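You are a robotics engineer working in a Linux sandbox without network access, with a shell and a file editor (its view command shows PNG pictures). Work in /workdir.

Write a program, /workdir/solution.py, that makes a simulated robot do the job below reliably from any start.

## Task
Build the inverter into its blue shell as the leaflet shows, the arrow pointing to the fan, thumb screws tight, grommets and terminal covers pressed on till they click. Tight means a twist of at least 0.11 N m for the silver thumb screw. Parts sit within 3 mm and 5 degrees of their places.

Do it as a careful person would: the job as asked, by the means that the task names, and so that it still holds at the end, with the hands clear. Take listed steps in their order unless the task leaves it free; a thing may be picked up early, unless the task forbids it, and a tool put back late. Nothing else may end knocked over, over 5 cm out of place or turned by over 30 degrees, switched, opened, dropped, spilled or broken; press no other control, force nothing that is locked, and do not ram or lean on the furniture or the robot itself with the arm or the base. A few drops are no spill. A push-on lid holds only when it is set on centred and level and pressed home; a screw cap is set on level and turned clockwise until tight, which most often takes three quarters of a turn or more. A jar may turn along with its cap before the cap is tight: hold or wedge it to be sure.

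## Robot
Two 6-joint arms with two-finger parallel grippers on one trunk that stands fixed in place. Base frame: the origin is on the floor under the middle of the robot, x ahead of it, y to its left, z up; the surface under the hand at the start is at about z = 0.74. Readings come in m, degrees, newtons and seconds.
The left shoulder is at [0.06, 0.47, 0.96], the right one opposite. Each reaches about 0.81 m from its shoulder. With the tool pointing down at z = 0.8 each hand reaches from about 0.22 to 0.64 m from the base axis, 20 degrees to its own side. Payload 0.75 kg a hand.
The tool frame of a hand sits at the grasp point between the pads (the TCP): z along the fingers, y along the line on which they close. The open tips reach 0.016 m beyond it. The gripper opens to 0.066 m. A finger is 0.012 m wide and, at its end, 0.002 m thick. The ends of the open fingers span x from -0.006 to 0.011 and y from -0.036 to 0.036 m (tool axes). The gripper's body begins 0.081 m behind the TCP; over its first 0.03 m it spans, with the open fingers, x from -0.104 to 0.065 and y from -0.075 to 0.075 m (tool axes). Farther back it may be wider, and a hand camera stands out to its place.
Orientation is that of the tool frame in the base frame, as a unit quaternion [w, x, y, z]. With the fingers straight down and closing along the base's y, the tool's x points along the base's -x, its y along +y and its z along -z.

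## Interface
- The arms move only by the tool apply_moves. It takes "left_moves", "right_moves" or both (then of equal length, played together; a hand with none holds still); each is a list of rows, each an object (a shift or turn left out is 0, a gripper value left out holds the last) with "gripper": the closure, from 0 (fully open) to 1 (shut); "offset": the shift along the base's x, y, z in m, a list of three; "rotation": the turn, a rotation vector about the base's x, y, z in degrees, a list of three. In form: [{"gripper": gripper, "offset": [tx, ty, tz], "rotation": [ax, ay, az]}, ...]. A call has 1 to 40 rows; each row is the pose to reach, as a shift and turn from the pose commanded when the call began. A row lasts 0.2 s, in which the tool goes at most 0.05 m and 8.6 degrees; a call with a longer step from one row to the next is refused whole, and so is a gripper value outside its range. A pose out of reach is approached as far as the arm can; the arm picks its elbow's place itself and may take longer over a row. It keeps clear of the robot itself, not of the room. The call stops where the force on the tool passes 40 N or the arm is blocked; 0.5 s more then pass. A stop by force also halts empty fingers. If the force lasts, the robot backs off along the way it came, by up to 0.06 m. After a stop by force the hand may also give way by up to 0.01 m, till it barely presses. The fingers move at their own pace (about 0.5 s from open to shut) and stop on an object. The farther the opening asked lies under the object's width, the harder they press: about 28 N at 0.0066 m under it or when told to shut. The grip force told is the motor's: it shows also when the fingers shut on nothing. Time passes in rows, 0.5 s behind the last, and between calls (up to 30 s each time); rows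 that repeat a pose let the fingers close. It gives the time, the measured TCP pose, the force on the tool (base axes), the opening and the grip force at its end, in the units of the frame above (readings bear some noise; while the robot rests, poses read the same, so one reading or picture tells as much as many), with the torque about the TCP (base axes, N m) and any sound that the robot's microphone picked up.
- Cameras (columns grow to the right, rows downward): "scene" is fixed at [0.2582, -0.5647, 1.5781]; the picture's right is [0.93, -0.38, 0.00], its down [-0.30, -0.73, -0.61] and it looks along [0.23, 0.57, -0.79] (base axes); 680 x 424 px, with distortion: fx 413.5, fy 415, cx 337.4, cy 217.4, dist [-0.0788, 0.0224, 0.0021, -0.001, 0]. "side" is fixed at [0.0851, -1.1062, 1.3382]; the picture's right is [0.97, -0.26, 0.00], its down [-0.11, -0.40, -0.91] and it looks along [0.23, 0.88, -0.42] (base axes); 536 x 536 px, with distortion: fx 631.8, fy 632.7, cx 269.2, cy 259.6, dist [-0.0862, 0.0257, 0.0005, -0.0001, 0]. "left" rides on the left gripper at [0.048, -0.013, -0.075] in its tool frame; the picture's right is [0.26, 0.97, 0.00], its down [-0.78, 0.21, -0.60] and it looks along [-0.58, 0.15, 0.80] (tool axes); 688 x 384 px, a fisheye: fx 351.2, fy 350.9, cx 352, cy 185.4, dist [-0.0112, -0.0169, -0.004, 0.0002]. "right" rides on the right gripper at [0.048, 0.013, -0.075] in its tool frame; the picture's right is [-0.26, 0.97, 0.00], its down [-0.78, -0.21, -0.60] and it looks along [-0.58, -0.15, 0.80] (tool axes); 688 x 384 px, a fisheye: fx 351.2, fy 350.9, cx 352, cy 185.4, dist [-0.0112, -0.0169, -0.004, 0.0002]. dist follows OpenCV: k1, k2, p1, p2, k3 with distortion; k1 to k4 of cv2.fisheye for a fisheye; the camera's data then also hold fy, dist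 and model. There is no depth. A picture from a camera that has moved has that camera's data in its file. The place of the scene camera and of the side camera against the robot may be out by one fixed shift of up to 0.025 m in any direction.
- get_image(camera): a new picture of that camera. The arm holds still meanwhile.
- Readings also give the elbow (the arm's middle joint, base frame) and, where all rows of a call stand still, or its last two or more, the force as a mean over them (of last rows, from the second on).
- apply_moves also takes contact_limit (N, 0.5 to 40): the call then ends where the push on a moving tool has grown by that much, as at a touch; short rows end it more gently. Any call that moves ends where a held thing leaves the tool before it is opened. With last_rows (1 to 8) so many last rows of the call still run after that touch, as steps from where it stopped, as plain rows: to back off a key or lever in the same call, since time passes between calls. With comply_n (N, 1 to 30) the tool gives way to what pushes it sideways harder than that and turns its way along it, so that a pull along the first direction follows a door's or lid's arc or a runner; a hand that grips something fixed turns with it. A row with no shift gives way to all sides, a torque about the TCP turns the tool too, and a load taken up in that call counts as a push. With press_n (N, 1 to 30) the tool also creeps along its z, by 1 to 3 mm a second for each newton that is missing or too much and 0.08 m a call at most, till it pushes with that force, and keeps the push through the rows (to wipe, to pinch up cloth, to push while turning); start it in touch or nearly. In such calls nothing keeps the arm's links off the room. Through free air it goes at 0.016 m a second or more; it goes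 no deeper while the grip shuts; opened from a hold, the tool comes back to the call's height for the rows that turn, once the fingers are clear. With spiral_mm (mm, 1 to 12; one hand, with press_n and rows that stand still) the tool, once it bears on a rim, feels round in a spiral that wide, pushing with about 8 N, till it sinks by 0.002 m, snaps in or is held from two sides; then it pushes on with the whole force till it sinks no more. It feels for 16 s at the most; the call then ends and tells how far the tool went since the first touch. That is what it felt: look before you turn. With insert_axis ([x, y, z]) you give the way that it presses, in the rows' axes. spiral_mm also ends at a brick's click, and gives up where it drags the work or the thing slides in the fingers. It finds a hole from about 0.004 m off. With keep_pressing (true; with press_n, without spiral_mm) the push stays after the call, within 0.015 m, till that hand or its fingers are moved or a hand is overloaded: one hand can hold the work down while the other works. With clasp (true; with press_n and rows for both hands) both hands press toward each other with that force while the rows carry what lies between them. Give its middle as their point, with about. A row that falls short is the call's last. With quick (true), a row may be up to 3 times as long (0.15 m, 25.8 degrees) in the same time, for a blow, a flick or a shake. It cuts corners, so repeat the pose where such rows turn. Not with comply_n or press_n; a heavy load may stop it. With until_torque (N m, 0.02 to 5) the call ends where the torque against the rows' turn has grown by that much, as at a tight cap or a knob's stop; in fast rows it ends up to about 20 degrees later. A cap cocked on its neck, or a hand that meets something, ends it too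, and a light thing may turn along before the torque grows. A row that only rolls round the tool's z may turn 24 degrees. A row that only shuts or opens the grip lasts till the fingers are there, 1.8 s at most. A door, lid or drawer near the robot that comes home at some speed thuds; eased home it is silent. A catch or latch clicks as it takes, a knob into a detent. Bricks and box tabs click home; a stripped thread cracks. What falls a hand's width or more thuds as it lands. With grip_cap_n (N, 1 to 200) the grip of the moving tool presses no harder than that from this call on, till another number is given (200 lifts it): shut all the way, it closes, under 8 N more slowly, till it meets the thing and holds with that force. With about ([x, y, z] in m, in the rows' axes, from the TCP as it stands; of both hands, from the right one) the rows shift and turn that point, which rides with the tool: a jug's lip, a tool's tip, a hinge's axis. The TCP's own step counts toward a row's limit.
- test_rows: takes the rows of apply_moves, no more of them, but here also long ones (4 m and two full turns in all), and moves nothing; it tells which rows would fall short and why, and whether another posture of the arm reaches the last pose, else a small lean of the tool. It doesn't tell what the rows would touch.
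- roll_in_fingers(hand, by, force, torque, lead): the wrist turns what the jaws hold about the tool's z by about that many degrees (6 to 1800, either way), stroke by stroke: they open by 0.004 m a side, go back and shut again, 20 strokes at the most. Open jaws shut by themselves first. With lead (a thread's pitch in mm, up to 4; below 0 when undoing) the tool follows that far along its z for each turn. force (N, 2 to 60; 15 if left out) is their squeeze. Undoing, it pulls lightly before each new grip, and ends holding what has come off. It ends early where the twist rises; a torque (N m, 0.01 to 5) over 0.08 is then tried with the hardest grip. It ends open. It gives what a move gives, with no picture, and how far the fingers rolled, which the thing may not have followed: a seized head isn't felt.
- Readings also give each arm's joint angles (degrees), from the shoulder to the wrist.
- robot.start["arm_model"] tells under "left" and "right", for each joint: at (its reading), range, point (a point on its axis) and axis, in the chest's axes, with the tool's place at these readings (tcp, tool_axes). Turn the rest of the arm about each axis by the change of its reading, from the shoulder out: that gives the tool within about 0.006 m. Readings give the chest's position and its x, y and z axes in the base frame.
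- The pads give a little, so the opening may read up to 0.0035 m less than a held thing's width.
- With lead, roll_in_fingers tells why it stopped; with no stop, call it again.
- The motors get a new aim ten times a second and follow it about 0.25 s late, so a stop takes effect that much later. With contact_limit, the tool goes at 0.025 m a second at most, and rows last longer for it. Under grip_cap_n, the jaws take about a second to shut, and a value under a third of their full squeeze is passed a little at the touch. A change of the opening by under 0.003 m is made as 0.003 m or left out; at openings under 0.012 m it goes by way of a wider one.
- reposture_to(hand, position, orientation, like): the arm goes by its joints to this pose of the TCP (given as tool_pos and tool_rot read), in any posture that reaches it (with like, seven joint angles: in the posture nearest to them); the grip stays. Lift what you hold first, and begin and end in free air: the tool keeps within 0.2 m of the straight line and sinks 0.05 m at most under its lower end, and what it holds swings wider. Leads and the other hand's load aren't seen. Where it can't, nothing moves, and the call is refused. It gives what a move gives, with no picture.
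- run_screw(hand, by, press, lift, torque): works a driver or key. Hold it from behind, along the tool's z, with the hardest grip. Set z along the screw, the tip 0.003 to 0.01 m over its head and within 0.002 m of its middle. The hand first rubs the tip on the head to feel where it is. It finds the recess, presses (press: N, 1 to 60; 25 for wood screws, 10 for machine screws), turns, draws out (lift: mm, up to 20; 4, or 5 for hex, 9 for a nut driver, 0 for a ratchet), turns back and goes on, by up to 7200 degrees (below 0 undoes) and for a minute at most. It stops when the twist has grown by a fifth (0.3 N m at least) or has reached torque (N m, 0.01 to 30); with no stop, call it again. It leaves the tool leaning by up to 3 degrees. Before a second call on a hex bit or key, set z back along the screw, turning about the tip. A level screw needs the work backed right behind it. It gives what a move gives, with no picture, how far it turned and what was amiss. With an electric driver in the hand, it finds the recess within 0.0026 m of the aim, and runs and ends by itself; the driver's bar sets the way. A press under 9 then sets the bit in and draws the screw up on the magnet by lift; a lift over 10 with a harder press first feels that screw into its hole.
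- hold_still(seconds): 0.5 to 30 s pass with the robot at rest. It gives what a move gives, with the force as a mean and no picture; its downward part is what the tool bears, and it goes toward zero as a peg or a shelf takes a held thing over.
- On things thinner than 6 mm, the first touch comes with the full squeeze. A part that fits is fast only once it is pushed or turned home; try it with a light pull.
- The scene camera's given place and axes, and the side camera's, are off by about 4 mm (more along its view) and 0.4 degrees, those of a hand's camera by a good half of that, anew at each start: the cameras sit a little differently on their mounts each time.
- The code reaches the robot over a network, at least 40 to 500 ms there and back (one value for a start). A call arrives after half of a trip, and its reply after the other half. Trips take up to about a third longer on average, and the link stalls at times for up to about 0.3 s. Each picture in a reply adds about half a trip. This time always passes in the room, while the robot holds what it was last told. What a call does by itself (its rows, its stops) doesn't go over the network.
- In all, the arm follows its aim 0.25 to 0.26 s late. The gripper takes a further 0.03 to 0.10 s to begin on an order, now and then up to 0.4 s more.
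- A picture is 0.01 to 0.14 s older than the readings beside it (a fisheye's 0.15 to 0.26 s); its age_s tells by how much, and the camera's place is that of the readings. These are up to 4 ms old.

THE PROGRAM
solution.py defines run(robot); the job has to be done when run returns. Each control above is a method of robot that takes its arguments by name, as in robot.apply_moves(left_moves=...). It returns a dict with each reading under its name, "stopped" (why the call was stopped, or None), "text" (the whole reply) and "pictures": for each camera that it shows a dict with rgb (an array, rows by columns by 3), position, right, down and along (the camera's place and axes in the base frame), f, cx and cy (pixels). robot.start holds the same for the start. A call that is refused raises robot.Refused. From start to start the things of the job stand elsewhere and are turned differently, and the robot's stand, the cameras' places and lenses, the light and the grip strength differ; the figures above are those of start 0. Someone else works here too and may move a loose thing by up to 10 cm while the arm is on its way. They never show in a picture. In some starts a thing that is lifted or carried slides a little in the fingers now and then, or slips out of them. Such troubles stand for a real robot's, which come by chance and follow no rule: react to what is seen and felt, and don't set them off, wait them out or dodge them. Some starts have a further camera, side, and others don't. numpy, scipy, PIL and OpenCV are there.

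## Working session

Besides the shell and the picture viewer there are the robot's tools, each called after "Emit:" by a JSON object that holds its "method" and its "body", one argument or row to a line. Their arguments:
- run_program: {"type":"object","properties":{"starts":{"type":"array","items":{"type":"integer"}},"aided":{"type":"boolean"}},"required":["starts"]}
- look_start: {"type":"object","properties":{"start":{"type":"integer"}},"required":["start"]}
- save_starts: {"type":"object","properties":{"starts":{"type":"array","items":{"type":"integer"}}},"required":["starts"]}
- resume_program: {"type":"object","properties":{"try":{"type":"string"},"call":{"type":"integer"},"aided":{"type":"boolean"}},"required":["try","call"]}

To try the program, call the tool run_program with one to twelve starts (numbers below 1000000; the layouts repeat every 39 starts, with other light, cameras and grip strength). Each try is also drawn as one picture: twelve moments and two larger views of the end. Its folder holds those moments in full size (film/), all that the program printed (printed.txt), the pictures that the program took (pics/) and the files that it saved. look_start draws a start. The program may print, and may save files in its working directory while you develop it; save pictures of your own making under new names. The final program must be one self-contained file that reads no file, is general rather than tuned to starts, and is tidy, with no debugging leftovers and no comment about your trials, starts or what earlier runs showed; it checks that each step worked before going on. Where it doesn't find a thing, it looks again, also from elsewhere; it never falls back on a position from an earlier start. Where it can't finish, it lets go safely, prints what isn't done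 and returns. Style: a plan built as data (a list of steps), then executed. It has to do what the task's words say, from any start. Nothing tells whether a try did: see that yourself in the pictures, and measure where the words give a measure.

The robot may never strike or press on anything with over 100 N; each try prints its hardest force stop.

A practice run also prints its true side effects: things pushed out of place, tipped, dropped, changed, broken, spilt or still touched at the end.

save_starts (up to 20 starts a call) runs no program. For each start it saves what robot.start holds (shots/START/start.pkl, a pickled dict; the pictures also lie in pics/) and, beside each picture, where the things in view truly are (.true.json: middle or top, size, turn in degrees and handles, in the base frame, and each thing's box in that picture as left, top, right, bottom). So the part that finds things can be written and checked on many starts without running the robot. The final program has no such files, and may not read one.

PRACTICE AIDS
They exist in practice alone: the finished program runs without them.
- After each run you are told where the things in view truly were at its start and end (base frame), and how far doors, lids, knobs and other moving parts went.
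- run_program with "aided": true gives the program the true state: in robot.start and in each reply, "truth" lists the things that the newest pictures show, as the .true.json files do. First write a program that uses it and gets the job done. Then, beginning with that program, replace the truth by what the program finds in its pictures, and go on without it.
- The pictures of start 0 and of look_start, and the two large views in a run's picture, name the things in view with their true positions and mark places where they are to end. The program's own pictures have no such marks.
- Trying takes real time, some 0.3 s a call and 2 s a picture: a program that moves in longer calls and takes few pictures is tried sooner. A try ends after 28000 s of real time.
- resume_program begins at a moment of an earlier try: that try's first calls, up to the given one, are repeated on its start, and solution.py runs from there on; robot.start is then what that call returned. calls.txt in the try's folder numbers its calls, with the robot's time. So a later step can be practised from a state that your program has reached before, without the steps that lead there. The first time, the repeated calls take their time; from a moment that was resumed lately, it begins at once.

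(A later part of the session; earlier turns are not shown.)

```bash
cd /workdir && cat src/l_ways.py src/g_world.py
```

```text
# ---------------------------------------------------------------- choosing grasps, and sites at which to change them

@dataclass(frozen=True)
class Entry:
    """The `heights` at which a part may catch on its way in, and how true its `lead` must be there (`slack`, in mm and degrees).

    It goes in freely to the height `depth`. `rubs` are the forces and reaches with which it may be worked free; after each, it may stop
    higher by `give`. A narrow `hole` is looked for on its own. For a `level` push, the other hand has to hold the case.
    """
    heights: tuple
    hover: float
    lead: np.ndarray
    slack: tuple
    rubs: tuple = ((2, 1.5), (3.5, 2), (5, 2.5), (6.5, 3))
    hole: Face = None
    depth: float = -0.001
    give: float = 0.0004
    level: bool = False


Site = namedtuple("Site", "T fee host entry rest seat", defaults=[None])  # T: a part's pose there; fee: the cost of a stop there on the way
Leg = namedtuple("Leg", "thing arm grasp pick site place opener", defaults=[None])  # pick, place: the part's poses, spun to suit the grasp
FLAT_ENTRY = Entry((0.0,), 0.03, np.eye(4), (3, 3, 1.2, 1.5, 1.5, 8), rubs=())
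RACK_ENTRY = Entry((0.013,), 0.025, np.eye(4), (0.6, 0.6, 1.2, 1.5, 1.5, 1.5))
TOPPLING = {SCREW: resting(55, 11.3, 24), PAD: resting(45, 8.5, 24)}  # for a hand that cannot lay them quite flat


class Floor(Chart):
    """How much free bench there is round each spot."""

    def __init__(self, scenery):
        super().__init__((0.52, 0, TABLE), (0.42, 0.7), 2 * MM)
        free = np.pad(np.ones(np.subtract(self.points.shape[:2], 2), np.uint8), 1)
        for corners in by_height(scenery):
            self.fill(free, corners, 0)
        self.room = cv2.distanceTransform(free, cv2.DIST_L2, 5) * self.step

    def clearance(self, shape, poses):
        """How far a shape keeps from all else in each of many poses."""
        found = []
        for some in np.array_split(poses, 1 + len(poses) // 1000):
            cells = self.cells(shape.footprint @ some[:, :2, :3].transpose(0, 2, 1) + some[:, None, :2, 3]) + 0.5
            found.append(self.room.ravel()[np.ravel_multi_index(cells.astype(int).T, self.room.shape, "clip")].min(axis=0))
        return np.concatenate(found)


def level_poses(xs, ys, yaws):
    poses = np.tile([flat(0, 0, yaw) for yaw in yaws], (len(xs), len(ys), 1, 1, 1))
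    poses[..., 0, 3], poses[..., 1, 3] = xs[:, None, None], ys[:, None]
    return poses.reshape(-1, 4, 4)


def under(points, poses, margin):
    """Whether the case in each of many poses comes within a margin of each of some points."""
    x, y = np.moveaxis(np.abs((points[:, :2] - poses[:, None, :2, 3]) @ poses[:, :2, :2]) - margin, -1, 0)
    return (x < 0.118) & (y < 0.046) | (x < 0.095) & (y < 0.072 - margin / 3)


def in_the_way(cell, points, poses):
    """Whether the case in each of many poses would keep the hands from each of some points. Far off, they come in at a slant."""
    ways = np.array([(arm.chain.shoulder - points) * (1, 1, 0) for arm in cell.arms])
    way = ways[np.linalg.norm(ways, axis=2).argmin(axis=0), np.arange(len(points))]
    slant = np.clip(np.linalg.norm(way, axis=1, keepdims=True) - 0.55, 0, 0.08) * unit(way)
    return under(points, poses, 0.033) | under(points + slant, poses, 0.033)


def reach_costs(cell, grasps, poses):
    """What it costs to work at each pose of a part, for each arm and each grasp."""
    if len(poses) > 1 and len(poses) * len(grasps) > 30000:
        return np.vstack([reach_costs(cell, grasps, some) for some in np.array_split(poses, 2)])
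    tools = poses[..., None, :, :] @ np.array([g.T for g in grasps])
    tools[..., 2, 3] += 0.025
    leaning = (np.arccos(np.clip(-tools[..., 2, 2], -1, 1)) / 1.0) ** 2 + np.array([g.cost for g in grasps]) / 2
    return np.stack([effort(arm, tools, np.array([g.weight for g in grasps])) + leaning for arm in cell.arms], axis=-2)


def slant(grasp):
    """By how many degrees a grasp leans about its closing line; above zero, the camera comes over the part's top."""
    return round(np.degrees(np.arctan2(grasp.T[2, 0], -grasp.T[2, 2])))


def crowding(grasp, at, scenery, out=0.025 * Z, hover=0 * Z):
    """The cost of what stands near the open hand on a part at a pose, and on its ways from there; infinite if it touches.

    The part leaves by `out`, and is brought by way of `hover`.
    """
    T, (jaws, body) = at @ grasp.T, hand(grasp.opening)
    least = 0.006
    for away in (0 * Z, out / 3, out, -0.008 * T[:3, 2], -0.02 * T[:3, 2], -0.04 * T[:3, 2]):
        least = room([jaws], pose(away) @ T, scenery, least)
        if least < 0.0005:
            return np.inf
    behind = min(room([body], pose(away) @ T, scenery, 0.012) for away in (0 * Z, -0.04 * T[:3, 2], hover))
    return np.inf if behind < 0 else ((0.006 - least) / 0.005) ** 2 + ((0.012 - behind) / 0.012) ** 2


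def steadying(cell, arm, T, gap):
    """The cost and the grasp by which the other hand best holds the case by its fins while an arm's tool pushes from T.

    The hands' aims run ahead of them as they press, and the robot lets those not meet either.
    """
    at, best = cell.one(LOWER).pose, (np.inf, None)
    scenery = cell.scenery() + [(shape, T) for shape, _ in hand(gap)] + [(HAND_BODY, pose(0.035 * at[:3, 0]) @ T)]
    costs = reach_costs(cell, FIN_GRASPS, at)[cell.arms.index(arm.partner)]
    for k in np.argsort(costs):
        if costs[k] < min(best[0], NEVER) and (cost := costs[k] + crowding(FIN_GRASPS[k], at, scenery)) < best[0]:
            best = cost, FIN_GRASPS[k]
    return best


def thrusting(cell, poses):
    """What it costs each arm to push along the level z of each of many poses. It does that most gently by turning its waist."""
    ways = [unit(np.cross(Z, poses[..., :3, 3] - arm.chain.shoulder)) for arm in cell.arms]
    return np.stack([(np.maximum(0, 0.8 - abs((way * poses[..., :3, 2]).sum(axis=-1))) / 0.25) ** 2 for way in ways], axis=-1)


def roomy(kind, seat):
    """Where the open hand must have room on a part that is built in. The liner is let go with the fingers nearly shut."""
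    return shift(z=0.03) @ seat if kind is LINER else seat


def strewn(cell):
    """The small parts that lie about."""
    return [t for t in cell.things if t.kind.small and t.seat is None and not t.lost]


def resting_sites(cell, things, at_once=False):
    """Where a part may be put down on the bench for a while. The outlet end leans on its sockets.

    Small parts can be cleared away for a shell, unless it has to be put down `at_once`; then a small part may also be tipped over.
    """
    kind, sites = things[0].kind, []
    moving = cell.riders(things[0]) if len(things) == 1 else []
    clearable = strewn(cell) if kind in (LOWER, UPPER) and not at_once else []
    floor, points = Floor(cell.scenery(moving + clearable) + cell.bounds), np.reshape([t.middle for t in clearable], (-1, 3))
    tipped = (kind.small or kind is PAD) and (at_once or kind is not SCREW and any(t.rest and t.rest.T[2, 2] < 0.8 for t in things))
    for rest in kind.fallen if kind in (FAN, OUTLET) else kind.rests[:1] + [TOPPLING.get(kind, kind.rests[-1])] * tipped:
        yaws = [0] if rest.turns == 1 else range(0, 360 if rest.lying else 360 // kind.sides, 30)
        apart = 0.035 if rest.lying else 0.025
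        poses = level_poses(np.arange(0.225, 0.66, apart), np.arange(-0.4, 0.41, apart), yaws) @ rest.T
        fees = 2 + rest.lying * (1 + 6 * (at_once and kind is not SCREW)) + 3 * (kind is OUTLET) + 8 * (rest is TOPPLING.get(kind)) + 4 * under(points, poses, 0.025).sum(axis=1)
        sites += [Site(T, fee + max(0, 1 - free / 0.05), cell.bench, FLAT_ENTRY, rest)
                  for T, fee, free in zip(poses, fees, floor.clearance(kind.shape, poses)) if free > 0.012]
    return sites


class Relay:
    """The ways by which the hands may get one of some like parts from where it lies to other sites, in one leg or more.

    `cost` has a row for each pose at each site, the parts' own sites first, and a column for each arm and grasp.
    """

    def __init__(self, cell, things, sites, slants=(-90, 90), grasps=None):
        self.cell, self.things, self.kind = cell, things, things[0].kind
        sunk = [min(0, headroom([(t.shape, np.eye(4))], t.pose)) for t in things]
        self.sites = [Site(shift(z=-z) @ t.pose, np.inf, None, None, t.rest) for t, z in zip(things, sunk)] + sites
        self.grasps, self.vetted = grasps or self.kind.grasps, set()
        like = {lying: self.kind.alike(np.eye(4), lying) for lying in (False, True)}
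        poses = [site.T @ like[bool(site.rest and site.rest.lying)] for site in self.sites]
        counts = [len(p) for p in poses]
        self.poses, self.first = np.vstack(poses), np.cumsum([0] + counts[:-1])
        self.site = np.repeat(np.arange(len(counts)), counts)
        self.fees = np.array([site.fee for site in self.sites])
        cost = reach_costs(cell, self.grasps, self.poses)
        for k, grasp in enumerate(self.grasps):
            corners = apply(grasp.T, np.vstack([shape.hull for shape, _ in hand(grasp.opening)]))
            cost[(self.poses[:, 2, :3] @ corners.T).min(axis=1) + self.poses[:, 2, 3] < TABLE - 0.0006, :, k] = np.inf
            if not slants[0] <= slant(grasp) <= slants[1]:
                cost[np.repeat([site.rest is None for site in self.sites], counts), :, k] = np.inf
        self.cost, self.openers = cost, {}
        if self.kind in (FAN, OUTLET):
            self.allow_retilt()

    def allow_retilt(self):
        """An end may be taken with another tilt, the `opener`, than that with which it is put in."""
        for k in range(len(self.grasps)):
            self.vet(0, k)
        taking = self.cost[0].copy()
        for side, (k, grasp) in itertools.product((0, 1), enumerate(self.grasps)):
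            costs = taking[side] + [3 + abs(slant(g) - slant(grasp)) / 50 if g.T[1, 1] * grasp.T[1, 1] > 0 else np.inf for g in self.grasps]
            if costs.min() < taking[side, k]:
                self.cost[0, side, k], self.openers[0, side, k] = costs.min(), self.grasps[costs.argmin()]

    def vet(self, row, k):
        """Count in what stands in the way of a grasp at a row's pose. Tells whether that had not been done yet.

        The pad, and what lies close to the robot's deck, get the benefit of the doubt about their places, at a price.
        """
        if (row, k) in self.vetted:
            return False
        self.vetted.add((row, k))
        index, at = self.site[row], self.poses[row]
        site, thing = self.sites[index], self.things[min(index, len(self.things) - 1)]
        scenery = self.cell.scenery(self.cell.riders(thing) if site.host is None or len(self.things) == 1 else ())
        at, out = (roomy(self.kind, at), at[:3, 2]) if site.rest is None else (shift(z=0.002) @ at, Z)
        hover = site.entry.heights[0] + site.entry.hover if site.entry else 0
        tool = self.poses[row] @ self.grasps[k].T
        stops = np.array([pose(-0.003 * out) @ tool, tool @ shift(z=-0.04), pose(max(hover, self.kind.rise) * out) @ tool])
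        self.cost[row, :, k] += [np.inf if np.isnan(arm.joints_for_all(stops)).any() else 0 for arm in self.cell.arms]
        crowded = crowding(self.grasps[k], at, scenery, self.kind.rise * out, hover * out)
        if np.isinf(crowded) and site.host is None and site.rest and (self.kind is PAD or at[0, 3] < 0.21):
            benefit = shift(z=site.rest.rise * MM) if self.kind is PAD else shift(x=0.008)
            crowded = 6 + crowding(self.grasps[k], benefit @ at, scenery, self.kind.rise * out)
        self.cost[row, :, k] += crowded
        for side in np.flatnonzero(np.isfinite(self.cost[row, :, k])) if site.entry and site.entry.level else ():
            held = steadying(self.cell, self.cell.arms[side], tool, self.grasps[k].opening)[0]
            self.cost[row, side, k] += held / 2 + thrusting(self.cell, at)[side]
        return True

    def spread(self):
        """The least costs of getting a part to each row and into each grasp, and whence it comes in each case."""
        cost = self.cost.reshape(len(self.poses), -1)
        at = np.where(np.arange(len(self.sites)) < len(self.things), 0.0, np.inf)
        for _ in range(4):
            taking = at[self.site, None] + cost
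            source, held = taking.argmin(axis=0), taking.min(axis=0)
            leaving = held + cost
            column, arrived = leaving.argmin(axis=1), leaving.min(axis=1)
            at = np.minimum(at, np.minimum.reduceat(arrived, self.first) + self.fees)
        return arrived, column, held, source

    def holds(self, vetted):
        """What it costs to have a part in each arm's hand in each grasp."""
        for row, k in np.argwhere(np.isfinite(self.cost[self.site < len(self.things)]).any(axis=1)) if vetted else ():
            self.vet(row, k)
        return self.spread()[2].reshape(2, -1)

    def way(self, prices):
        """The cost and the legs of the best way to a site, given a price for ending at each."""
        prices = np.r_[np.full(len(self.things), np.inf), prices][self.site]
        for _ in range(1500):
            arrived, column, _, source = self.spread()
            row = (arrived + prices).argmin()
            total, legs = (arrived + prices)[row], []
            while np.isfinite(total) and (not legs or self.site[legs[0][0]] >= len(self.things)):
                if legs:
                    rows = np.flatnonzero(self.site == self.site[legs[0][0]])
                    row = rows[arrived[rows].argmin()]
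                legs.insert(0, (source[column[row]], row, *divmod(column[row], len(self.grasps))))
            if not any([self.vet(row, k) for start, end, _, k in legs for row in (start, end)]):
                return total, [Leg(self.things[self.site[legs[0][0]]], self.cell.arms[arm], self.grasps[k], self.poses[start],
                                   self.sites[self.site[end]], self.poses[end], self.openers.get((start, arm, k)))
                               for start, end, arm, k in legs]
        return np.inf, []

    def outlets(self, arm):
        """The legs by which an arm may put down the part that it holds: the easiest one for each sort of site."""
        side, away = self.cell.arms.index(arm), np.linalg.norm((self.poses - self.poses[0])[:, :2, 3], axis=1)
        prices = self.fees[self.site] + away / 0.15 + in_the_way(self.cell, self.poses[:, :3, 3], self.cell.one(LOWER).pose[None])[0]
        while np.isfinite(total := self.cost[:, side, 0] + prices).any():
            row = total.argmin()
            site = self.sites[self.site[row]]
            if not self.vet(row, 0):
                yield Leg(self.things[0], arm, self.grasps[0], self.poses[0], site, self.poses[row])
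                prices[np.array([other.rest is site.rest for other in self.sites])[self.site]] = np.inf


# ---------------------------------------------------------------- what is known of where things are

class Belief:
    """The joint covariance of the errors of all frames (an extended Kalman filter)."""

    def __init__(self):
        self.frames, self.P = [], np.zeros((0, 0))

    def learn(self, slope, before, change, after):
        """Take in that a twist with this slope and the covariance `before` was found to be `change`, within `after`."""
        gain = self.P @ slope.T @ np.linalg.inv(before)
        self.P = self.P - gain @ (before - after) @ gain.T
        self.P = (self.P + self.P.T) / 2
        for frame, step in zip(self.frames, (gain @ change).reshape(-1, 6)):
            frame.correct(step)


class Frame:
    """An uncertain pose `T` in a parent frame, or in the base frame. Its error is a twist in its own axes."""

    def __init__(self, belief, parent, T, spread):
        self.belief, self.parent, self.T = belief, parent, T
        self.slot = slice(len(belief.P), len(belief.P) + 6)
        belief.frames.append(self)
        belief.P = block_diag(belief.P, spread)

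    @property
    def pose(self):
        return self.parent.pose @ self.T if self.parent else self.T

    def slope(self, against=None):
        """How the errors of all frames show in this one's pose, or in its pose against another frame."""
        H = adjoint(inv(self.T)) @ self.parent.slope() if self.parent else np.zeros((6, len(self.belief.P)))
        H[:, self.slot] += np.eye(6)
        return H - adjoint(inv(self.pose) @ against.pose) @ against.slope() if against else H

    def spread(self, against=None):
        H = self.slope(against)
        return H @ self.belief.P @ H.T

    def correct(self, step):
        self.T = self.T @ untwist(step)

    def loosen(self, spread, kept=1.0):
        """Let the frame have moved by `spread`, keeping only a share of its earlier error."""
        P = self.belief.P
        P[self.slot] *= kept
        P[:, self.slot] *= kept
        P[self.slot, self.slot] += spread

    def put(self, parent, T, spread):
        self.parent, self.T = parent, T
        self.loosen(spread, 0.0)

    def attach(self, parent):
        """From now on ride with another frame."""
        A = np.eye(len(self.belief.P))
        A[self.slot] = self.slope(parent)
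        self.belief.P = A @ self.belief.P @ A.T
        self.T = inv(parent.pose) @ self.pose if parent else self.pose
        self.parent = parent


class Joints(Frame):
    """The tool's pose by the joints' readings `q`, each of which is off by an unknown `offset`."""

    def __init__(self, belief, chain, q):
        super().__init__(belief, None, None, np.diag(np.array([1.0, 0.5, 0.7, 2.5, 1.2, 2.5]) ** 2))
        self.chain, self.q, self.offset = chain, q, np.zeros(6)

    @property
    def pose(self):
        return self.chain.forward(self.q + self.offset)

    def slope(self, against=None):
        H = np.zeros((6, len(self.belief.P)))
        H[:, self.slot] = adjoint(pose(R=self.pose[:3, :3].T)) @ self.chain.jacobian(self.q + self.offset)
        return H

    def correct(self, step):
        self.offset = self.offset + step


class Thing(Frame):
    """`rest` tells how a thing lies while it is loose, `seat` where in the case it has been built in.

    `berth` is where it was last let go; `haunts` are places where it was; `misses` counts the vain tries to take it.
    """

    def __init__(self, belief, kind):
        super().__init__(belief, None, shift(z=-1), doubt(0, 0))
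        self.kind, self.shape, self.name = kind, kind.shape, kind.name
        self.rest = self.seat = self.berth = None
        self.haunts, self.facing = [], np.zeros(3)
        self.watched, self.misses = True, 0

    @property
    def lost(self):
        return self.rest is None and self.parent is None

    @property
    def middle(self):
        return apply(self.pose, self.shape.middle)

    def leeway(self, mm, degrees):
        """A covariance in the thing's own axes from spreads along and about the base's axes."""
        spread = carried(pose(R=self.pose[:3, :3].T), doubt(mm, degrees))
        if self.kind.small:
            spread[5], spread[:, 5] = 0, 0
        return spread

    def play(self):
        """How far a touch may have shifted the thing."""
        if self.parent:
            return doubt([0.5, 0.5, 1.5], [2, 2, 0]) if self.kind.small else doubt([1.5, 1.5, 0.7], [1.2, 0.7, 1])
        return self.leeway([6, 6, self.rest.rise / 2], [self.rest.lean / 2, self.rest.lean / 2, 10 if self.kind.small else 3])

    def lie(self, T, rest, mm, degrees):
        """Take the thing to rest about here, give or take a shift on the bench and a turn about the vertical."""
        self.parent, self.T, self.rest = None, T, rest
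        self.loosen(self.leeway([mm, mm, rest.rise], [rest.lean, rest.lean, degrees]), 0.0)

    def lose(self):
        self.haunts, self.facing, self.rest, self.seat = self.haunts + [self.middle], self.pose[:3, 0], None, None
        self.put(None, shift(z=-1), doubt(0, 0))

    def respin(self, S):
        """Turn the thing's frame by a turn under which it looks the same."""
        P, A = self.belief.P, adjoint(inv(S))
        P[self.slot] = A @ P[self.slot]
        P[:, self.slot] = P[:, self.slot] @ A.T
        self.T = self.T @ S


def measure(view, frame, shape, hidden_by=(), least=0.4, floor=doubt(0.15, 0.12), jolt=None):
    """Fit a shape where its frame is believed to be, and learn from the fit if that is a good one.

    `jolt` is a covariance by which the frame may have moved unnoticed. Returns the fit, and whether it was believed.
    """
    view.T = view.frame.pose
    guess, slope = frame.pose, frame.slope(view.frame)
    spread = slope @ frame.belief.P @ slope.T + floor
    points, depth = shape.corners[::max(1, len(shape.corners) // 24)], 0
    if isinstance(shape, Face):  # a rim's size is not seen well enough to tell how far away it is
        ray = np.r_[unit(apply(inv(guess), view.T[:3, 3]) - shape.middle), 0, 0, 0]
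        depth = np.outer(ray, ray) * 0.005 ** 2
        spread = spread + depth

    def fit_within(spread):
        sway = np.sqrt([np.trace(carried(shift(*-p), spread - depth)[:3, :3]) for p in points])
        pixels = np.median(sway * view.f[0] / np.linalg.norm(apply(guess, points) - view.T[:3, 3], axis=1))
        return fit_shape(view, shape, guess, spread, [r for r in (40, 28, 20, 14, 10) if r < 2.5 * pixels] + [6, 4, 2, 2], hidden_by)

    def surprise(fit):
        change = twist(inv(guess) @ fit.T)
        return change @ np.linalg.solve(spread, change)

    fit = fit_within(spread)
    if jolt is not None and (fit.cover < 0.85 or surprise(fit) > 14):
        other = fit_within(spread + jolt)
        if other.cover > max(least, fit.cover + (-0.03 if surprise(fit) > 14 else 0.08)) and other.seen > 0.7 * fit.seen:
            frame.loosen(jolt)
            fit, spread = other, spread + jolt
    believed = fit.cover >= least and fit.seen >= 12 and surprise(fit) < 30
    if believed:
        frame.belief.learn(slope, spread, twist(inv(guess) @ fit.T), fit.spread)
        view.T = view.frame.pose
    return fit, believed
```

```bash
cd /workdir && cat src/n_skill.py
```

```text
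# ---------------------------------------------------------------- picking up and putting down

TIPS = pose(PINCH) @ turn(X, 180)
SHORT = 0.0025  # how far above an entry a part is lined up


def sight(cell, arm, thing):
    """Observe a thing that ought to be in view, and give it up for lost if it is not."""
    view = cell.observe(arm, thing)
    if thing.rest and thing.kind is not LOWER and thing not in view.fits:
        as_it_lies = thing.rest._replace(T=pose((0, 0, thing.pose[2, 3] - TABLE), thing.pose[:3, :3]), turns=1)
        found = match([view], thing.shape, [as_it_lies], thing.middle)
        if found and found.score > thing.kind.sure:
            thing.lie(found.T, thing.rest, 3, 4)
            cell.measure_in(view, [thing], [thing])
    glinting = thing.kind is SCREW and thing.rest and thing.rest.lying and Chart(thing.pose[:3, 3], 0.005, MM).share([view], "silver").mean() > 0.5
    if not (glinting or set(cell.riders(thing)) & set(view.fits)):
        thing.lose()
        raise Trouble("the %s is not where it was" % thing.name)


def close_in(cell, leg):
    """Bring the open fingers round a thing and shut them. On the pad, they must stay above the heat sink."""
    arm, thing, grasp = leg.arm, leg.thing, leg.grasp
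    perched = thing.kind is PAD and thing.middle[2] > TABLE + 0.04
    thing.respin(inv(thing.pose) @ leg.pick if thing.kind.sides > 1 else np.eye(4))

    def goal(short):
        return shift(z=0.0016 * perched) @ thing.pose @ grasp.T @ shift(z=-short)

    planned = goal(0)
    cell.attempt = arm, planned
    cell.travel(arm, goal(0.04), grasp.opening)
    for short, pace in ((0.015, 0.025), (0, 0.006)):
        sight(cell, arm, thing)
        if max(np.divide(gap_between(planned, goal(0)), (0.012, 14))) > 1:
            cell.miss(thing)
            raise Trouble("the %s lies otherwise than it seemed" % thing.name)
        arm.glide(goal(short), pace=pace, free=short > 0)
    near = arm.settle(goal(0) @ TIPS, TIPS, (1.0, 1.0, 0.6 if grasp.width < 2 or thing.kind is PAD else 0.8, 1.5, 1.5, 1.5), tries=8) < 7
    if near:
        arm.grip(0)
    if not (near and holds(arm, grasp)):
        arm.grip(grasp.opening)
        arm.draw_back(0.04)
        thing.loosen(thing.play())
        cell.miss(thing)
        raise Trouble("the fingers did not shut on the %s as they should" % thing.name)


def holds(arm, grasp):
    return min(grasp.width - 2, 0.85 * grasp.width - 1) < arm.gap < grasp.width + 1.2 if grasp.width else arm.gap > 2


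def grasped(leg):
    """A part's pose in the tool frame once the fingers have shut on it and drawn it between them."""
    pinch = leg.grasp.T @ pose(PINCH)
    slid = twist(inv(leg.thing.pose @ pinch) @ leg.arm.tool.pose @ pose(PINCH)) * (1, 0, 1, 0, 1, 0)
    return pose(PINCH) @ inv(untwist(slid)) @ inv(pinch)


def pick(cell, leg):
    """Take hold of a thing and lift it."""
    if leg.opener:
        return retilt(cell, leg)
    close_in(cell, leg)
    lift(cell, leg)


def lift(cell, leg):
    arm, thing, held = leg.arm, leg.thing, grasped(leg)
    spread = doubt([2, 0.4, 2], [1, 1.2, 1]) if thing.kind is SCREW else doubt([1.2, 0.4, 1.2], [1.5, 3, 1.5])
    thing.put(arm.tool, held, carried(inv(held) @ pose(PINCH), spread))
    arm.load, arm.leg, arm.busy, thing.haunts, thing.misses = thing, leg, True, [thing.middle], 0
    arm.glide(pose(thing.kind.rise * Z if thing.rest else 0.03 * thing.pose[:3, 2]) @ arm.tool.pose, pace=0.012, free=False)
    if thing.kind.small:
        arm.draw_back(0.02)
    check_load(cell, arm)


def check_load(cell, arm, *doubted, alone=False):
    """Observe, and make sure that the hand still holds its part. The liner is too thin to show in the fingers' gap."""
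    thing = arm.load
    view = cell.observe(arm, *doubted, only=[thing] * alone)
    gone = thing.kind is LINER and thing not in view.fits and np.percentile(Chart(thing.middle, 0.025, MM).share([view], "pale"), 80) < 0.4
    if gone or not holds(arm, arm.leg.grasp):
        arm.drop()
        raise Trouble("the %s has left the fingers" % thing.name)
    return view


class Berth:
    """A held part and the place that it is going to. The z of `upright`, in the part's frame, is the way out of that place."""

    def __init__(self, cell, leg):
        self.cell, self.arm, self.thing, self.site, self.lean = cell, leg.arm, leg.thing, leg.site, np.eye(4)
        self.host, self.entry, self.place, self.opening = leg.site.host, leg.site.entry, leg.place, leg.grasp.opening
        self.leg, self.clicked = leg, False
        self.upright = pose(R=(self.host.pose @ self.place)[:3, :3].T) if leg.site.rest and leg.site.rest.lying else np.eye(4)

    @property
    def lead(self):
        return self.thing.T @ self.upright @ self.entry.lead

    @property
    def target(self):
        return self.host.pose @ self.place @ self.upright

    @property
    def axis(self):
        return self.target[:3, 2]

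    @property
    def off(self):
        """The part's twist from its place."""
        return twist(inv(self.target @ self.lean) @ self.thing.pose @ self.upright)

    def goal(self, height):
        """The tool's pose with the part that far out of its place."""
        return self.target @ shift(z=height) @ self.lean @ inv(self.thing.T @ self.upright)

    def look(self):
        """Measure the load, and what is round it unless that would upset the aim at a hole."""
        return check_load(self.cell, self.arm, self.cell.one(LOWER), alone=self.entry.hole is not None)

    def peek(self, points, share, height, stride, allowed=lambda T: True):
        """Observe from a height over the place, as far aside as it takes for the hand to leave a share of some points in sight."""
        arm, thing, last, over = self.arm, self.thing, self.arm.view, self.goal(height)

        def shows(T):
            camera = inv(T @ arm.camera.T)
            seen = in_sight(last, apply(camera, points), [(last.fingers, camera @ T), (thing.shape, camera @ T @ thing.T)])
            return seen.mean() >= share and allowed(T)

        steps = sorted(itertools.product(np.arange(-6, 7) * stride, repeat=2), key=norm)
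        arm.glide(next(filter(shows, (pose((*step, 0)) @ over for step in steps)), over), pace=0.012)
        return check_load(self.cell, arm, self.cell.one(LOWER))

    def approach(self):
        """Bring the part over its place. Before a seat, make sure of the case, if need be by looking past the part."""
        cell, arm, case, height = self.cell, self.arm, self.cell.one(LOWER), self.entry.heights[0] + self.entry.hover

        def easy(T):
            return (effort(arm, T) < effort(arm, arm.tool.pose) + 1.5
                    and room(hand(arm.gap) + [(self.thing.shape, self.thing.T)], T, cell.scenery([self.thing])) > 0.008)

        cell.attempt = arm, self.goal(0)
        cell.travel(arm, self.goal(height))
        if case in check_load(cell, arm, case).fits or self.site.seat is None:
            return
        miss = self.peek(apply(case.pose, case.shape.footprint[::4]), 0.22, height, 0.022, easy).missed.get(case)
        if miss and miss.seen > 100 and miss.cover < 0.22:
            raise Trouble("the case is not where it was")
        arm.glide(self.goal(height), pace=0.012)

    def find_hole(self, view):
        """The pose of the mouth of the entry's hole, if that shows in a picture."""
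        fit = fit_shape(view, self.entry.hole, self.host.pose @ self.place, doubt([2, 2, 0.01], 0.01), (10, 6, 4, 2, 2))
        return fit.T @ pose(self.entry.hole.middle) if fit.cover > 0.7 else None

    def touch_down(self):
        """Stand the part's tip beside the entry's hole, which tells how far it stands out of the fingers."""
        arm, belief, hole = self.arm, self.cell.belief, self.entry.hole
        top = (hole.middle - self.entry.lead[:3, 3])[2] if hole else self.entry.heights[0]
        self.lean = pose(0.006 * self.place[0, :3])
        arm.glide(self.goal(top + 0.005), pace=0.012)
        last = np.inf
        for height in top + np.arange(1, -10, -2) * MM:
            arm.glide(self.goal(height), pace=0.003, free=False)
            sunk, last = last - self.off[2], self.off[2]
            if last > height + 0.003 and sunk < 0.0008:
                slope = self.thing.slope(self.host)[2:3]
                belief.learn(slope, slope @ belief.P @ slope.T + (0.2 * MM) ** 2, [top - last], 0)
                arm.glide(self.goal(top + 0.008), pace=0.004, free=False)
                return
        raise Trouble("the %s meets nothing where it should" % self.thing.name)

    def aim(self):
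        """Look at the entry's hole from where the hand does not hide it, and move the place to where it shows."""
        arm, thing = self.arm, self.thing
        view = self.peek(apply(self.host.pose @ self.place, self.entry.hole.rim * (2, 2, 1)), 1, self.entry.heights[0] + 0.014, 0.004)
        if thing not in view.fits or angle_between((arm.leg.grasp.T @ thing.T)[:3, 2], Z) > 8:
            raise Trouble("the %s has turned in the fingers" % thing.name)
        mouth = self.find_hole(view)
        if mouth is None:
            raise Trouble("the hole for the %s is not to be seen" % thing.name)
        bore = find_bore(view, mouth, (self.host.pose @ self.site.seat)[:3, 3])
        mouth = mouth @ pose(bore * min(1.0, 0.5 + 0.3 * MM / (norm(bore) + 1e-6)))
        self.place = inv(self.host.pose) @ mouth @ pose(-self.entry.hole.middle)

    def enter(self, height):
        """Line the part up over a height at which it may catch, and take it a little way past."""
        arm = self.arm
        arm.glide(self.goal(height + 0.006), pace=0.012, free=height == self.entry.heights[0])
        if self.off[2] > height + 0.016:
            self.back_out()
            raise Trouble("something is in the way of the %s" % self.thing.name)
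        for good_enough in (np.inf,) if self.entry is FLAT_ENTRY else (0, 2, np.inf):
            self.look()
            if arm.settle(self.goal(height) @ self.lead, self.lead, self.entry.slack, SHORT) < good_enough:
                break
        arm.advance(self.lead, min(SHORT + 0.003, self.off[2] + 0.001))

    def rub(self, force, reach):
        self.arm.rub(self.goal(self.off[2] - 0.0015), self.lead, force, reach * MM)

    def sink(self, depth):
        """Ease the part down to a height, rubbing it free where it catches. Tells whether it got there."""
        rubs, stride = 0, 0.003
        for _ in range(15):
            height = max(depth, self.off[2] - stride)
            if self.off[2] > max(depth, 0) + 0.001:
                self.arm.glide(self.goal(height), pace=0.003, free=False)
            if height > depth and self.off[2] < height + stride / 2:
                stride = 0.008
                continue
            if height == depth or rubs % 2:
                self.look()
            if self.off[2] < max(depth, 0) + (0.0012 + self.entry.give * min(rubs, 3) if self.entry.rubs else 0.0035):
                return True
            if rubs == len(self.entry.rubs):
                break
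            self.rub(*self.entry.rubs[rubs])
            rubs, stride = rubs + 1, 0.004
        return False

    def back_out(self):
        self.arm.glide(self.goal(self.entry.heights[0] + 0.012), pace=0.006, free=False)

    def work_in(self):
        """Take the part past each height at which it may catch, and down as far as it goes freely.

        The tip of a small part is hidden from the camera, so it is also tried to either side along the fingers' faces.
        """
        heights = self.entry.heights
        for aside in (0, 1.1, -1.1, 0, 2.2, -2.2) if self.thing.kind.small else (0, 0, 0):
            self.lean = shift(y=aside * MM)
            if self.entry.hole:
                self.aim()
            for height, stop in zip(heights, [h + 0.006 for h in heights[1:]] + [self.entry.depth]):
                self.enter(height)
                if not self.sink(stop):
                    break
            else:
                return
            self.back_out()
        raise Trouble("the %s does not go in" % self.thing.name)

    def insert(self):
        self.approach()
        self.work_in()

    def release(self, opening=None):
        """Open the fingers, and take the part to stay where it is, or to drop flat if it leans."""
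        arm, thing, rest = self.arm, self.thing, self.site.rest
        arm.relax()
        arm.grip(opening or self.opening)
        arm.unload()
        if rest:
            thing.lie(self.host.pose @ self.place, rest, 3, 5)
        else:
            off = self.off * ((0, 0, self.off[2] > 0, 0, 0, 0) if thing.kind.small else (0.5, 0.5, 0, 0, 0, 0.5))
            thing.put(self.host, self.place @ untwist(off * (self.lean[2, 2] == 1)), 0)
            thing.loosen(thing.play())
        thing.rest, thing.seat, thing.berth, self.lean = rest, self.site.seat, self, np.eye(4)
        self.cell.one(LOWER).loosen(self.cell.one(LOWER).leeway([0.7, 0.7, 0], [0, 0, 0.4]))

    def let_go(self, opening=None):
        self.release(opening)
        self.arm.draw_back(0.05 if self.thing.kind is LINER else 0.035)

    def seen(self):
        """Whether the part shows about where it was let go, from here or else from other sides."""
        cell, thing = self.cell, self.thing
        view = cell.observe(self.arm, thing)
        for astray in (0, 1):
            if thing not in view.fits:
                thing.loosen(astray * thing.leeway([3, 3, 5], 5))
                view = cell.look_at(thing.middle, 0.14 + 0.8 * thing.shape.radius, thing, unlike=view)
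        return thing in view.fits

    def confirm(self):
        if not self.seen():
            self.thing.lose()
            raise Trouble("the %s is not to be seen in its place" % self.thing.name)

    def seated(self):
        """Whether the part is in its seat. A small one that was given up for lost may have been found there again."""
        thing = self.thing
        if thing.kind.small and thing.rest and self.axis @ thing.pose[:3, 2] > 0.9 and norm(self.off[:3] * (1, 1, 0.25)) < 0.005:
            thing.put(self.host, self.place, thing.leeway([1, 1, 4], [2, 2, 0]))
            thing.rest, thing.seat = None, self.site.seat
        return thing.seat is not None

    @property
    def home(self):
        """Whether the part is believed to sit in its place."""
        if self.thing.kind.small:
            return abs(self.off[2]) < (0.003 if self.thing.kind is SCREW else 0.0013)
        return norm(self.off[:3] * (1, 1, 0.8)) < 0.0028 and np.degrees(norm(self.off[3:])) < 4.5


def anchored(leg):
    """The leg with its place told in the frame of the site's host, so that it follows what is learnt of the host."""
    return leg._replace(place=inv(leg.site.host.pose) @ leg.place)


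def put_down(cell, leg):
    """Leave a held part at a site where it rests. One that may roll is looked for anew."""
    berth = Berth(cell, leg)
    berth.insert()
    berth.let_go()
    if leg.site.rest.lying or not berth.seen():
        leg.thing.lose()
        if not seek(cell, leg.thing):
            raise Trouble("the %s is nowhere to be seen" % leg.thing.name)


def shift_part(cell, leg):
    leg = anchored(leg)
    pick(cell, leg)
    put_down(cell, leg)


def retilt(cell, leg):
    """Take an end with one tilt, and change that. It cannot stand alone, so it stands on the bench between the slack fingers."""
    arm, thing, grasps = leg.arm, leg.thing, [leg.opener, leg.grasp]
    scenery, poses = cell.scenery([thing]), level_poses(np.arange(0.3, 0.6, 0.025), np.arange(-0.4, 0.41, 0.025), range(0, 360, 15))
    poses = poses[Floor(scenery + cell.bounds).clearance(thing.shape, poses) > 0.02]
    costs = reach_costs(cell, grasps, poses)[:, cell.arms.index(arm)].sum(axis=1) + strides(poses, leg.pick) / 5
    roomy_ones = (poses[k] for k in np.argsort(costs)[:400] if costs[k] < NEVER and sum(crowding(g, poses[k], scenery) for g in grasps) < 0.5)
    if (at := next(roomy_ones, None)) is None:
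        raise NoWay("there is no room to stand the %s" % thing.name)
    first = leg._replace(grasp=leg.opener, opener=None, site=Site(at, 0, cell.bench, FLAT_ENTRY, thing.rest), place=at)
    pick(cell, first)
    berth = Berth(cell, first)
    berth.insert()
    at = levelled(thing.pose)
    berth.release(leg.grasp.width + 4)
    try:
        thing.lie(at, thing.rest, 1, 1)
        arm.glide(at @ leg.grasp.T, pace=0.012, free=False)
        arm.settle(at @ leg.grasp.T @ TIPS, TIPS, (1.5, 1.5, 1.5, 2, 2, 2), tries=4)
    finally:
        arm.grip(0)
        lift(cell, leg)


def fetch(cell, step):
    """Get a part for a step into the hand that can build it in, by way of other sites if need be. Returns the last leg."""
    parts, host, case = loose(cell, step.kind), cell.one(step.host), cell.one(LOWER)
    for _ in range(8):
        sites = resting_sites(cell, parts)
        goals = [Site(host.pose @ (seat if host is case else inv(host.seat) @ seat), np.inf, host, step.entry, None, seat)
                 for seat in free_seats(cell, step)]
        prices = np.r_[np.full(len(sites), np.inf), finishing(cell, step, np.array([goal.T for goal in goals]))]
        _, legs = Relay(cell, parts, sites + goals, step.slants).way(prices)
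        if not legs:
            if not (step.kind.small and any(set_aside(cell, part, case.pose[None], True) for part in parts)):
                break
        elif len(legs) == 1:
            leg = anchored(legs[0])
            pick(cell, leg)
            return leg
        elif blocking := [t for t in strewn(cell) if step.kind is UPPER and under(t.middle[None], legs[0].place[None], 0.025).any()]:
            if not set_aside(cell, blocking[0], np.array([case.pose, legs[0].place])):
                break
        else:
            shift_part(cell, legs[0])
            parts = [legs[0].thing]
    for part in parts:
        cell.miss(part)
    raise NoWay("there is no way to bring the %s" % step.kind.name)


def rough_grasps(cell, thing):
    """The best few rough grasps on a thing that lies on its side where no proper grasp can be had."""
    if not (thing.rest and thing.rest.lying) or np.isfinite(Relay(cell, [thing], []).holds(vetted=True)).any():
        return []
    costs = Relay(cell, [thing], [], grasps=thing.kind.rough_grasps).holds(vetted=True).min(axis=0)
    return [thing.kind.rough_grasps[k] for k in np.argsort(costs)[:8] if np.isfinite(costs[k])]


def set_aside(cell, thing, sweep, roughly=False):
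    """Take a small part out of the way of the case, best to where both hands reach it. Tells whether there was a way."""
    sites = [site for site in resting_sites(cell, [thing]) if not roughly or site.rest.lying]
    grasps = rough_grasps(cell, thing) if roughly else thing.kind.grasps
    if not (sites and grasps):
        return False
    points, proper = np.array([site.T[:3, 3] for site in sites]), Relay(cell, [thing], sites)
    reach = np.minimum(np.minimum.reduceat(proper.cost.min(axis=2), proper.first)[1:], 3).sum(axis=1) / 2
    prices = proper.fees[1:] + reach + under(points, sweep, 0.07).any(axis=0)
    prices[in_the_way(cell, points, sweep).any(axis=0)] = np.inf
    _, legs = (Relay(cell, [thing], sites, grasps=grasps) if roughly else proper).way(prices)
    if legs:
        shift_part(cell, legs[0])
    return bool(legs) or not roughly and set_aside(cell, thing, sweep, True)


def locate_case(cell):
    """Look at the whole case. Its edges alone do not tell if it has shifted far along itself."""
    case = cell.one(LOWER)
    view, riders = cell.look_at(case.middle, 0.25, case), cell.riders(case)
    rests = [case.rest._replace(T=turn(Z, heading(case.pose[:3, 0]) + angle), turns=1) for angle in range(-24, 25, 6)]
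    if found := match([view], joined(riders), rests, case.middle, cell.scenery(riders)[:-1]):
        old, new = (fit_shape(view, case.shape, T, doubt([6, 6, 0.3], [0.15, 0.15, 5]), (20, 14, 10, 6, 4, 2, 2)) for T in (case.pose, found.T))
        if new.cover > old.cover and max(np.divide(gap_between(new.T, case.pose), (0.006, 5))) > 1:
            case.lie(levelled(new.T), case.rest, 3, 3)
            cell.measure_in(view, riders, [case])
    if not set(riders) & set(view.fits):
        case.lose()
        raise Trouble("the case is not where it was")


def slide(cell, move):
    """Drag the case along the bench."""
    arm, case, grasp = move.leg.arm, move.leg.thing, move.leg.grasp
    close_in(cell, move.leg)
    try:
        for stop in [*move.sweep[3:-2:3], move.leg.place, move.leg.place]:
            if max(np.divide(gap_between(case.pose, stop), (0.005, 4))) > 1:
                hold = inv(levelled(case.pose)) @ levelled(arm.tool.pose @ inv(grasp.T)) @ grasp.T
                pull = arm.yielding(3.5 * unit((stop @ hold - arm.tool.pose)[:3, 3] * (1, 1, 0)) - 1.5 * Z, PINCH)
                arm.play([aim + pull for aim in arm.aims_for(arm.line(stop @ hold, 0.012))[:-1]])
                arm.relax()
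                case.lie(levelled(arm.tool.pose @ inv(hold)), case.rest, 3, 3)
                cell.observe(arm, case)
    finally:
        arm.grip(grasp.opening)
        case.loosen(case.leeway([1.5, 1.5, 0], [0, 0, 1]))
        arm.draw_back(0.05)
    locate_case(cell)


def stand_case(cell, stances, steps):
    """Move the case, as far as that helps, to where the hands reach what comes next. Small parts are kept clear of it."""
    case, stuck, trifles = cell.one(LOWER), [], 0
    for _ in range(20):
        move = stances.move(steps, stuck)
        trifles += bool(move and strides(case.pose, move.leg.place) < 0.15)
        if trifles > 2 and move and strides(case.pose, move.leg.place) < 0.15:
            move = None
        sweep = move.sweep if move else case.pose[None]
        later = [t for t in strewn(cell) if move or t.kind is not steps[0].kind]
        blocking = [t for t in later if t not in stuck and in_the_way(cell, t.middle[None], sweep).any()]
        if blocking:
            stuck += [] if set_aside(cell, blocking[0], sweep) else blocking[:1]
        elif move is None:
            return
        elif move.leg.site.entry:
            shift_part(cell, move.leg)
        else:
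            slide(cell, move)
```

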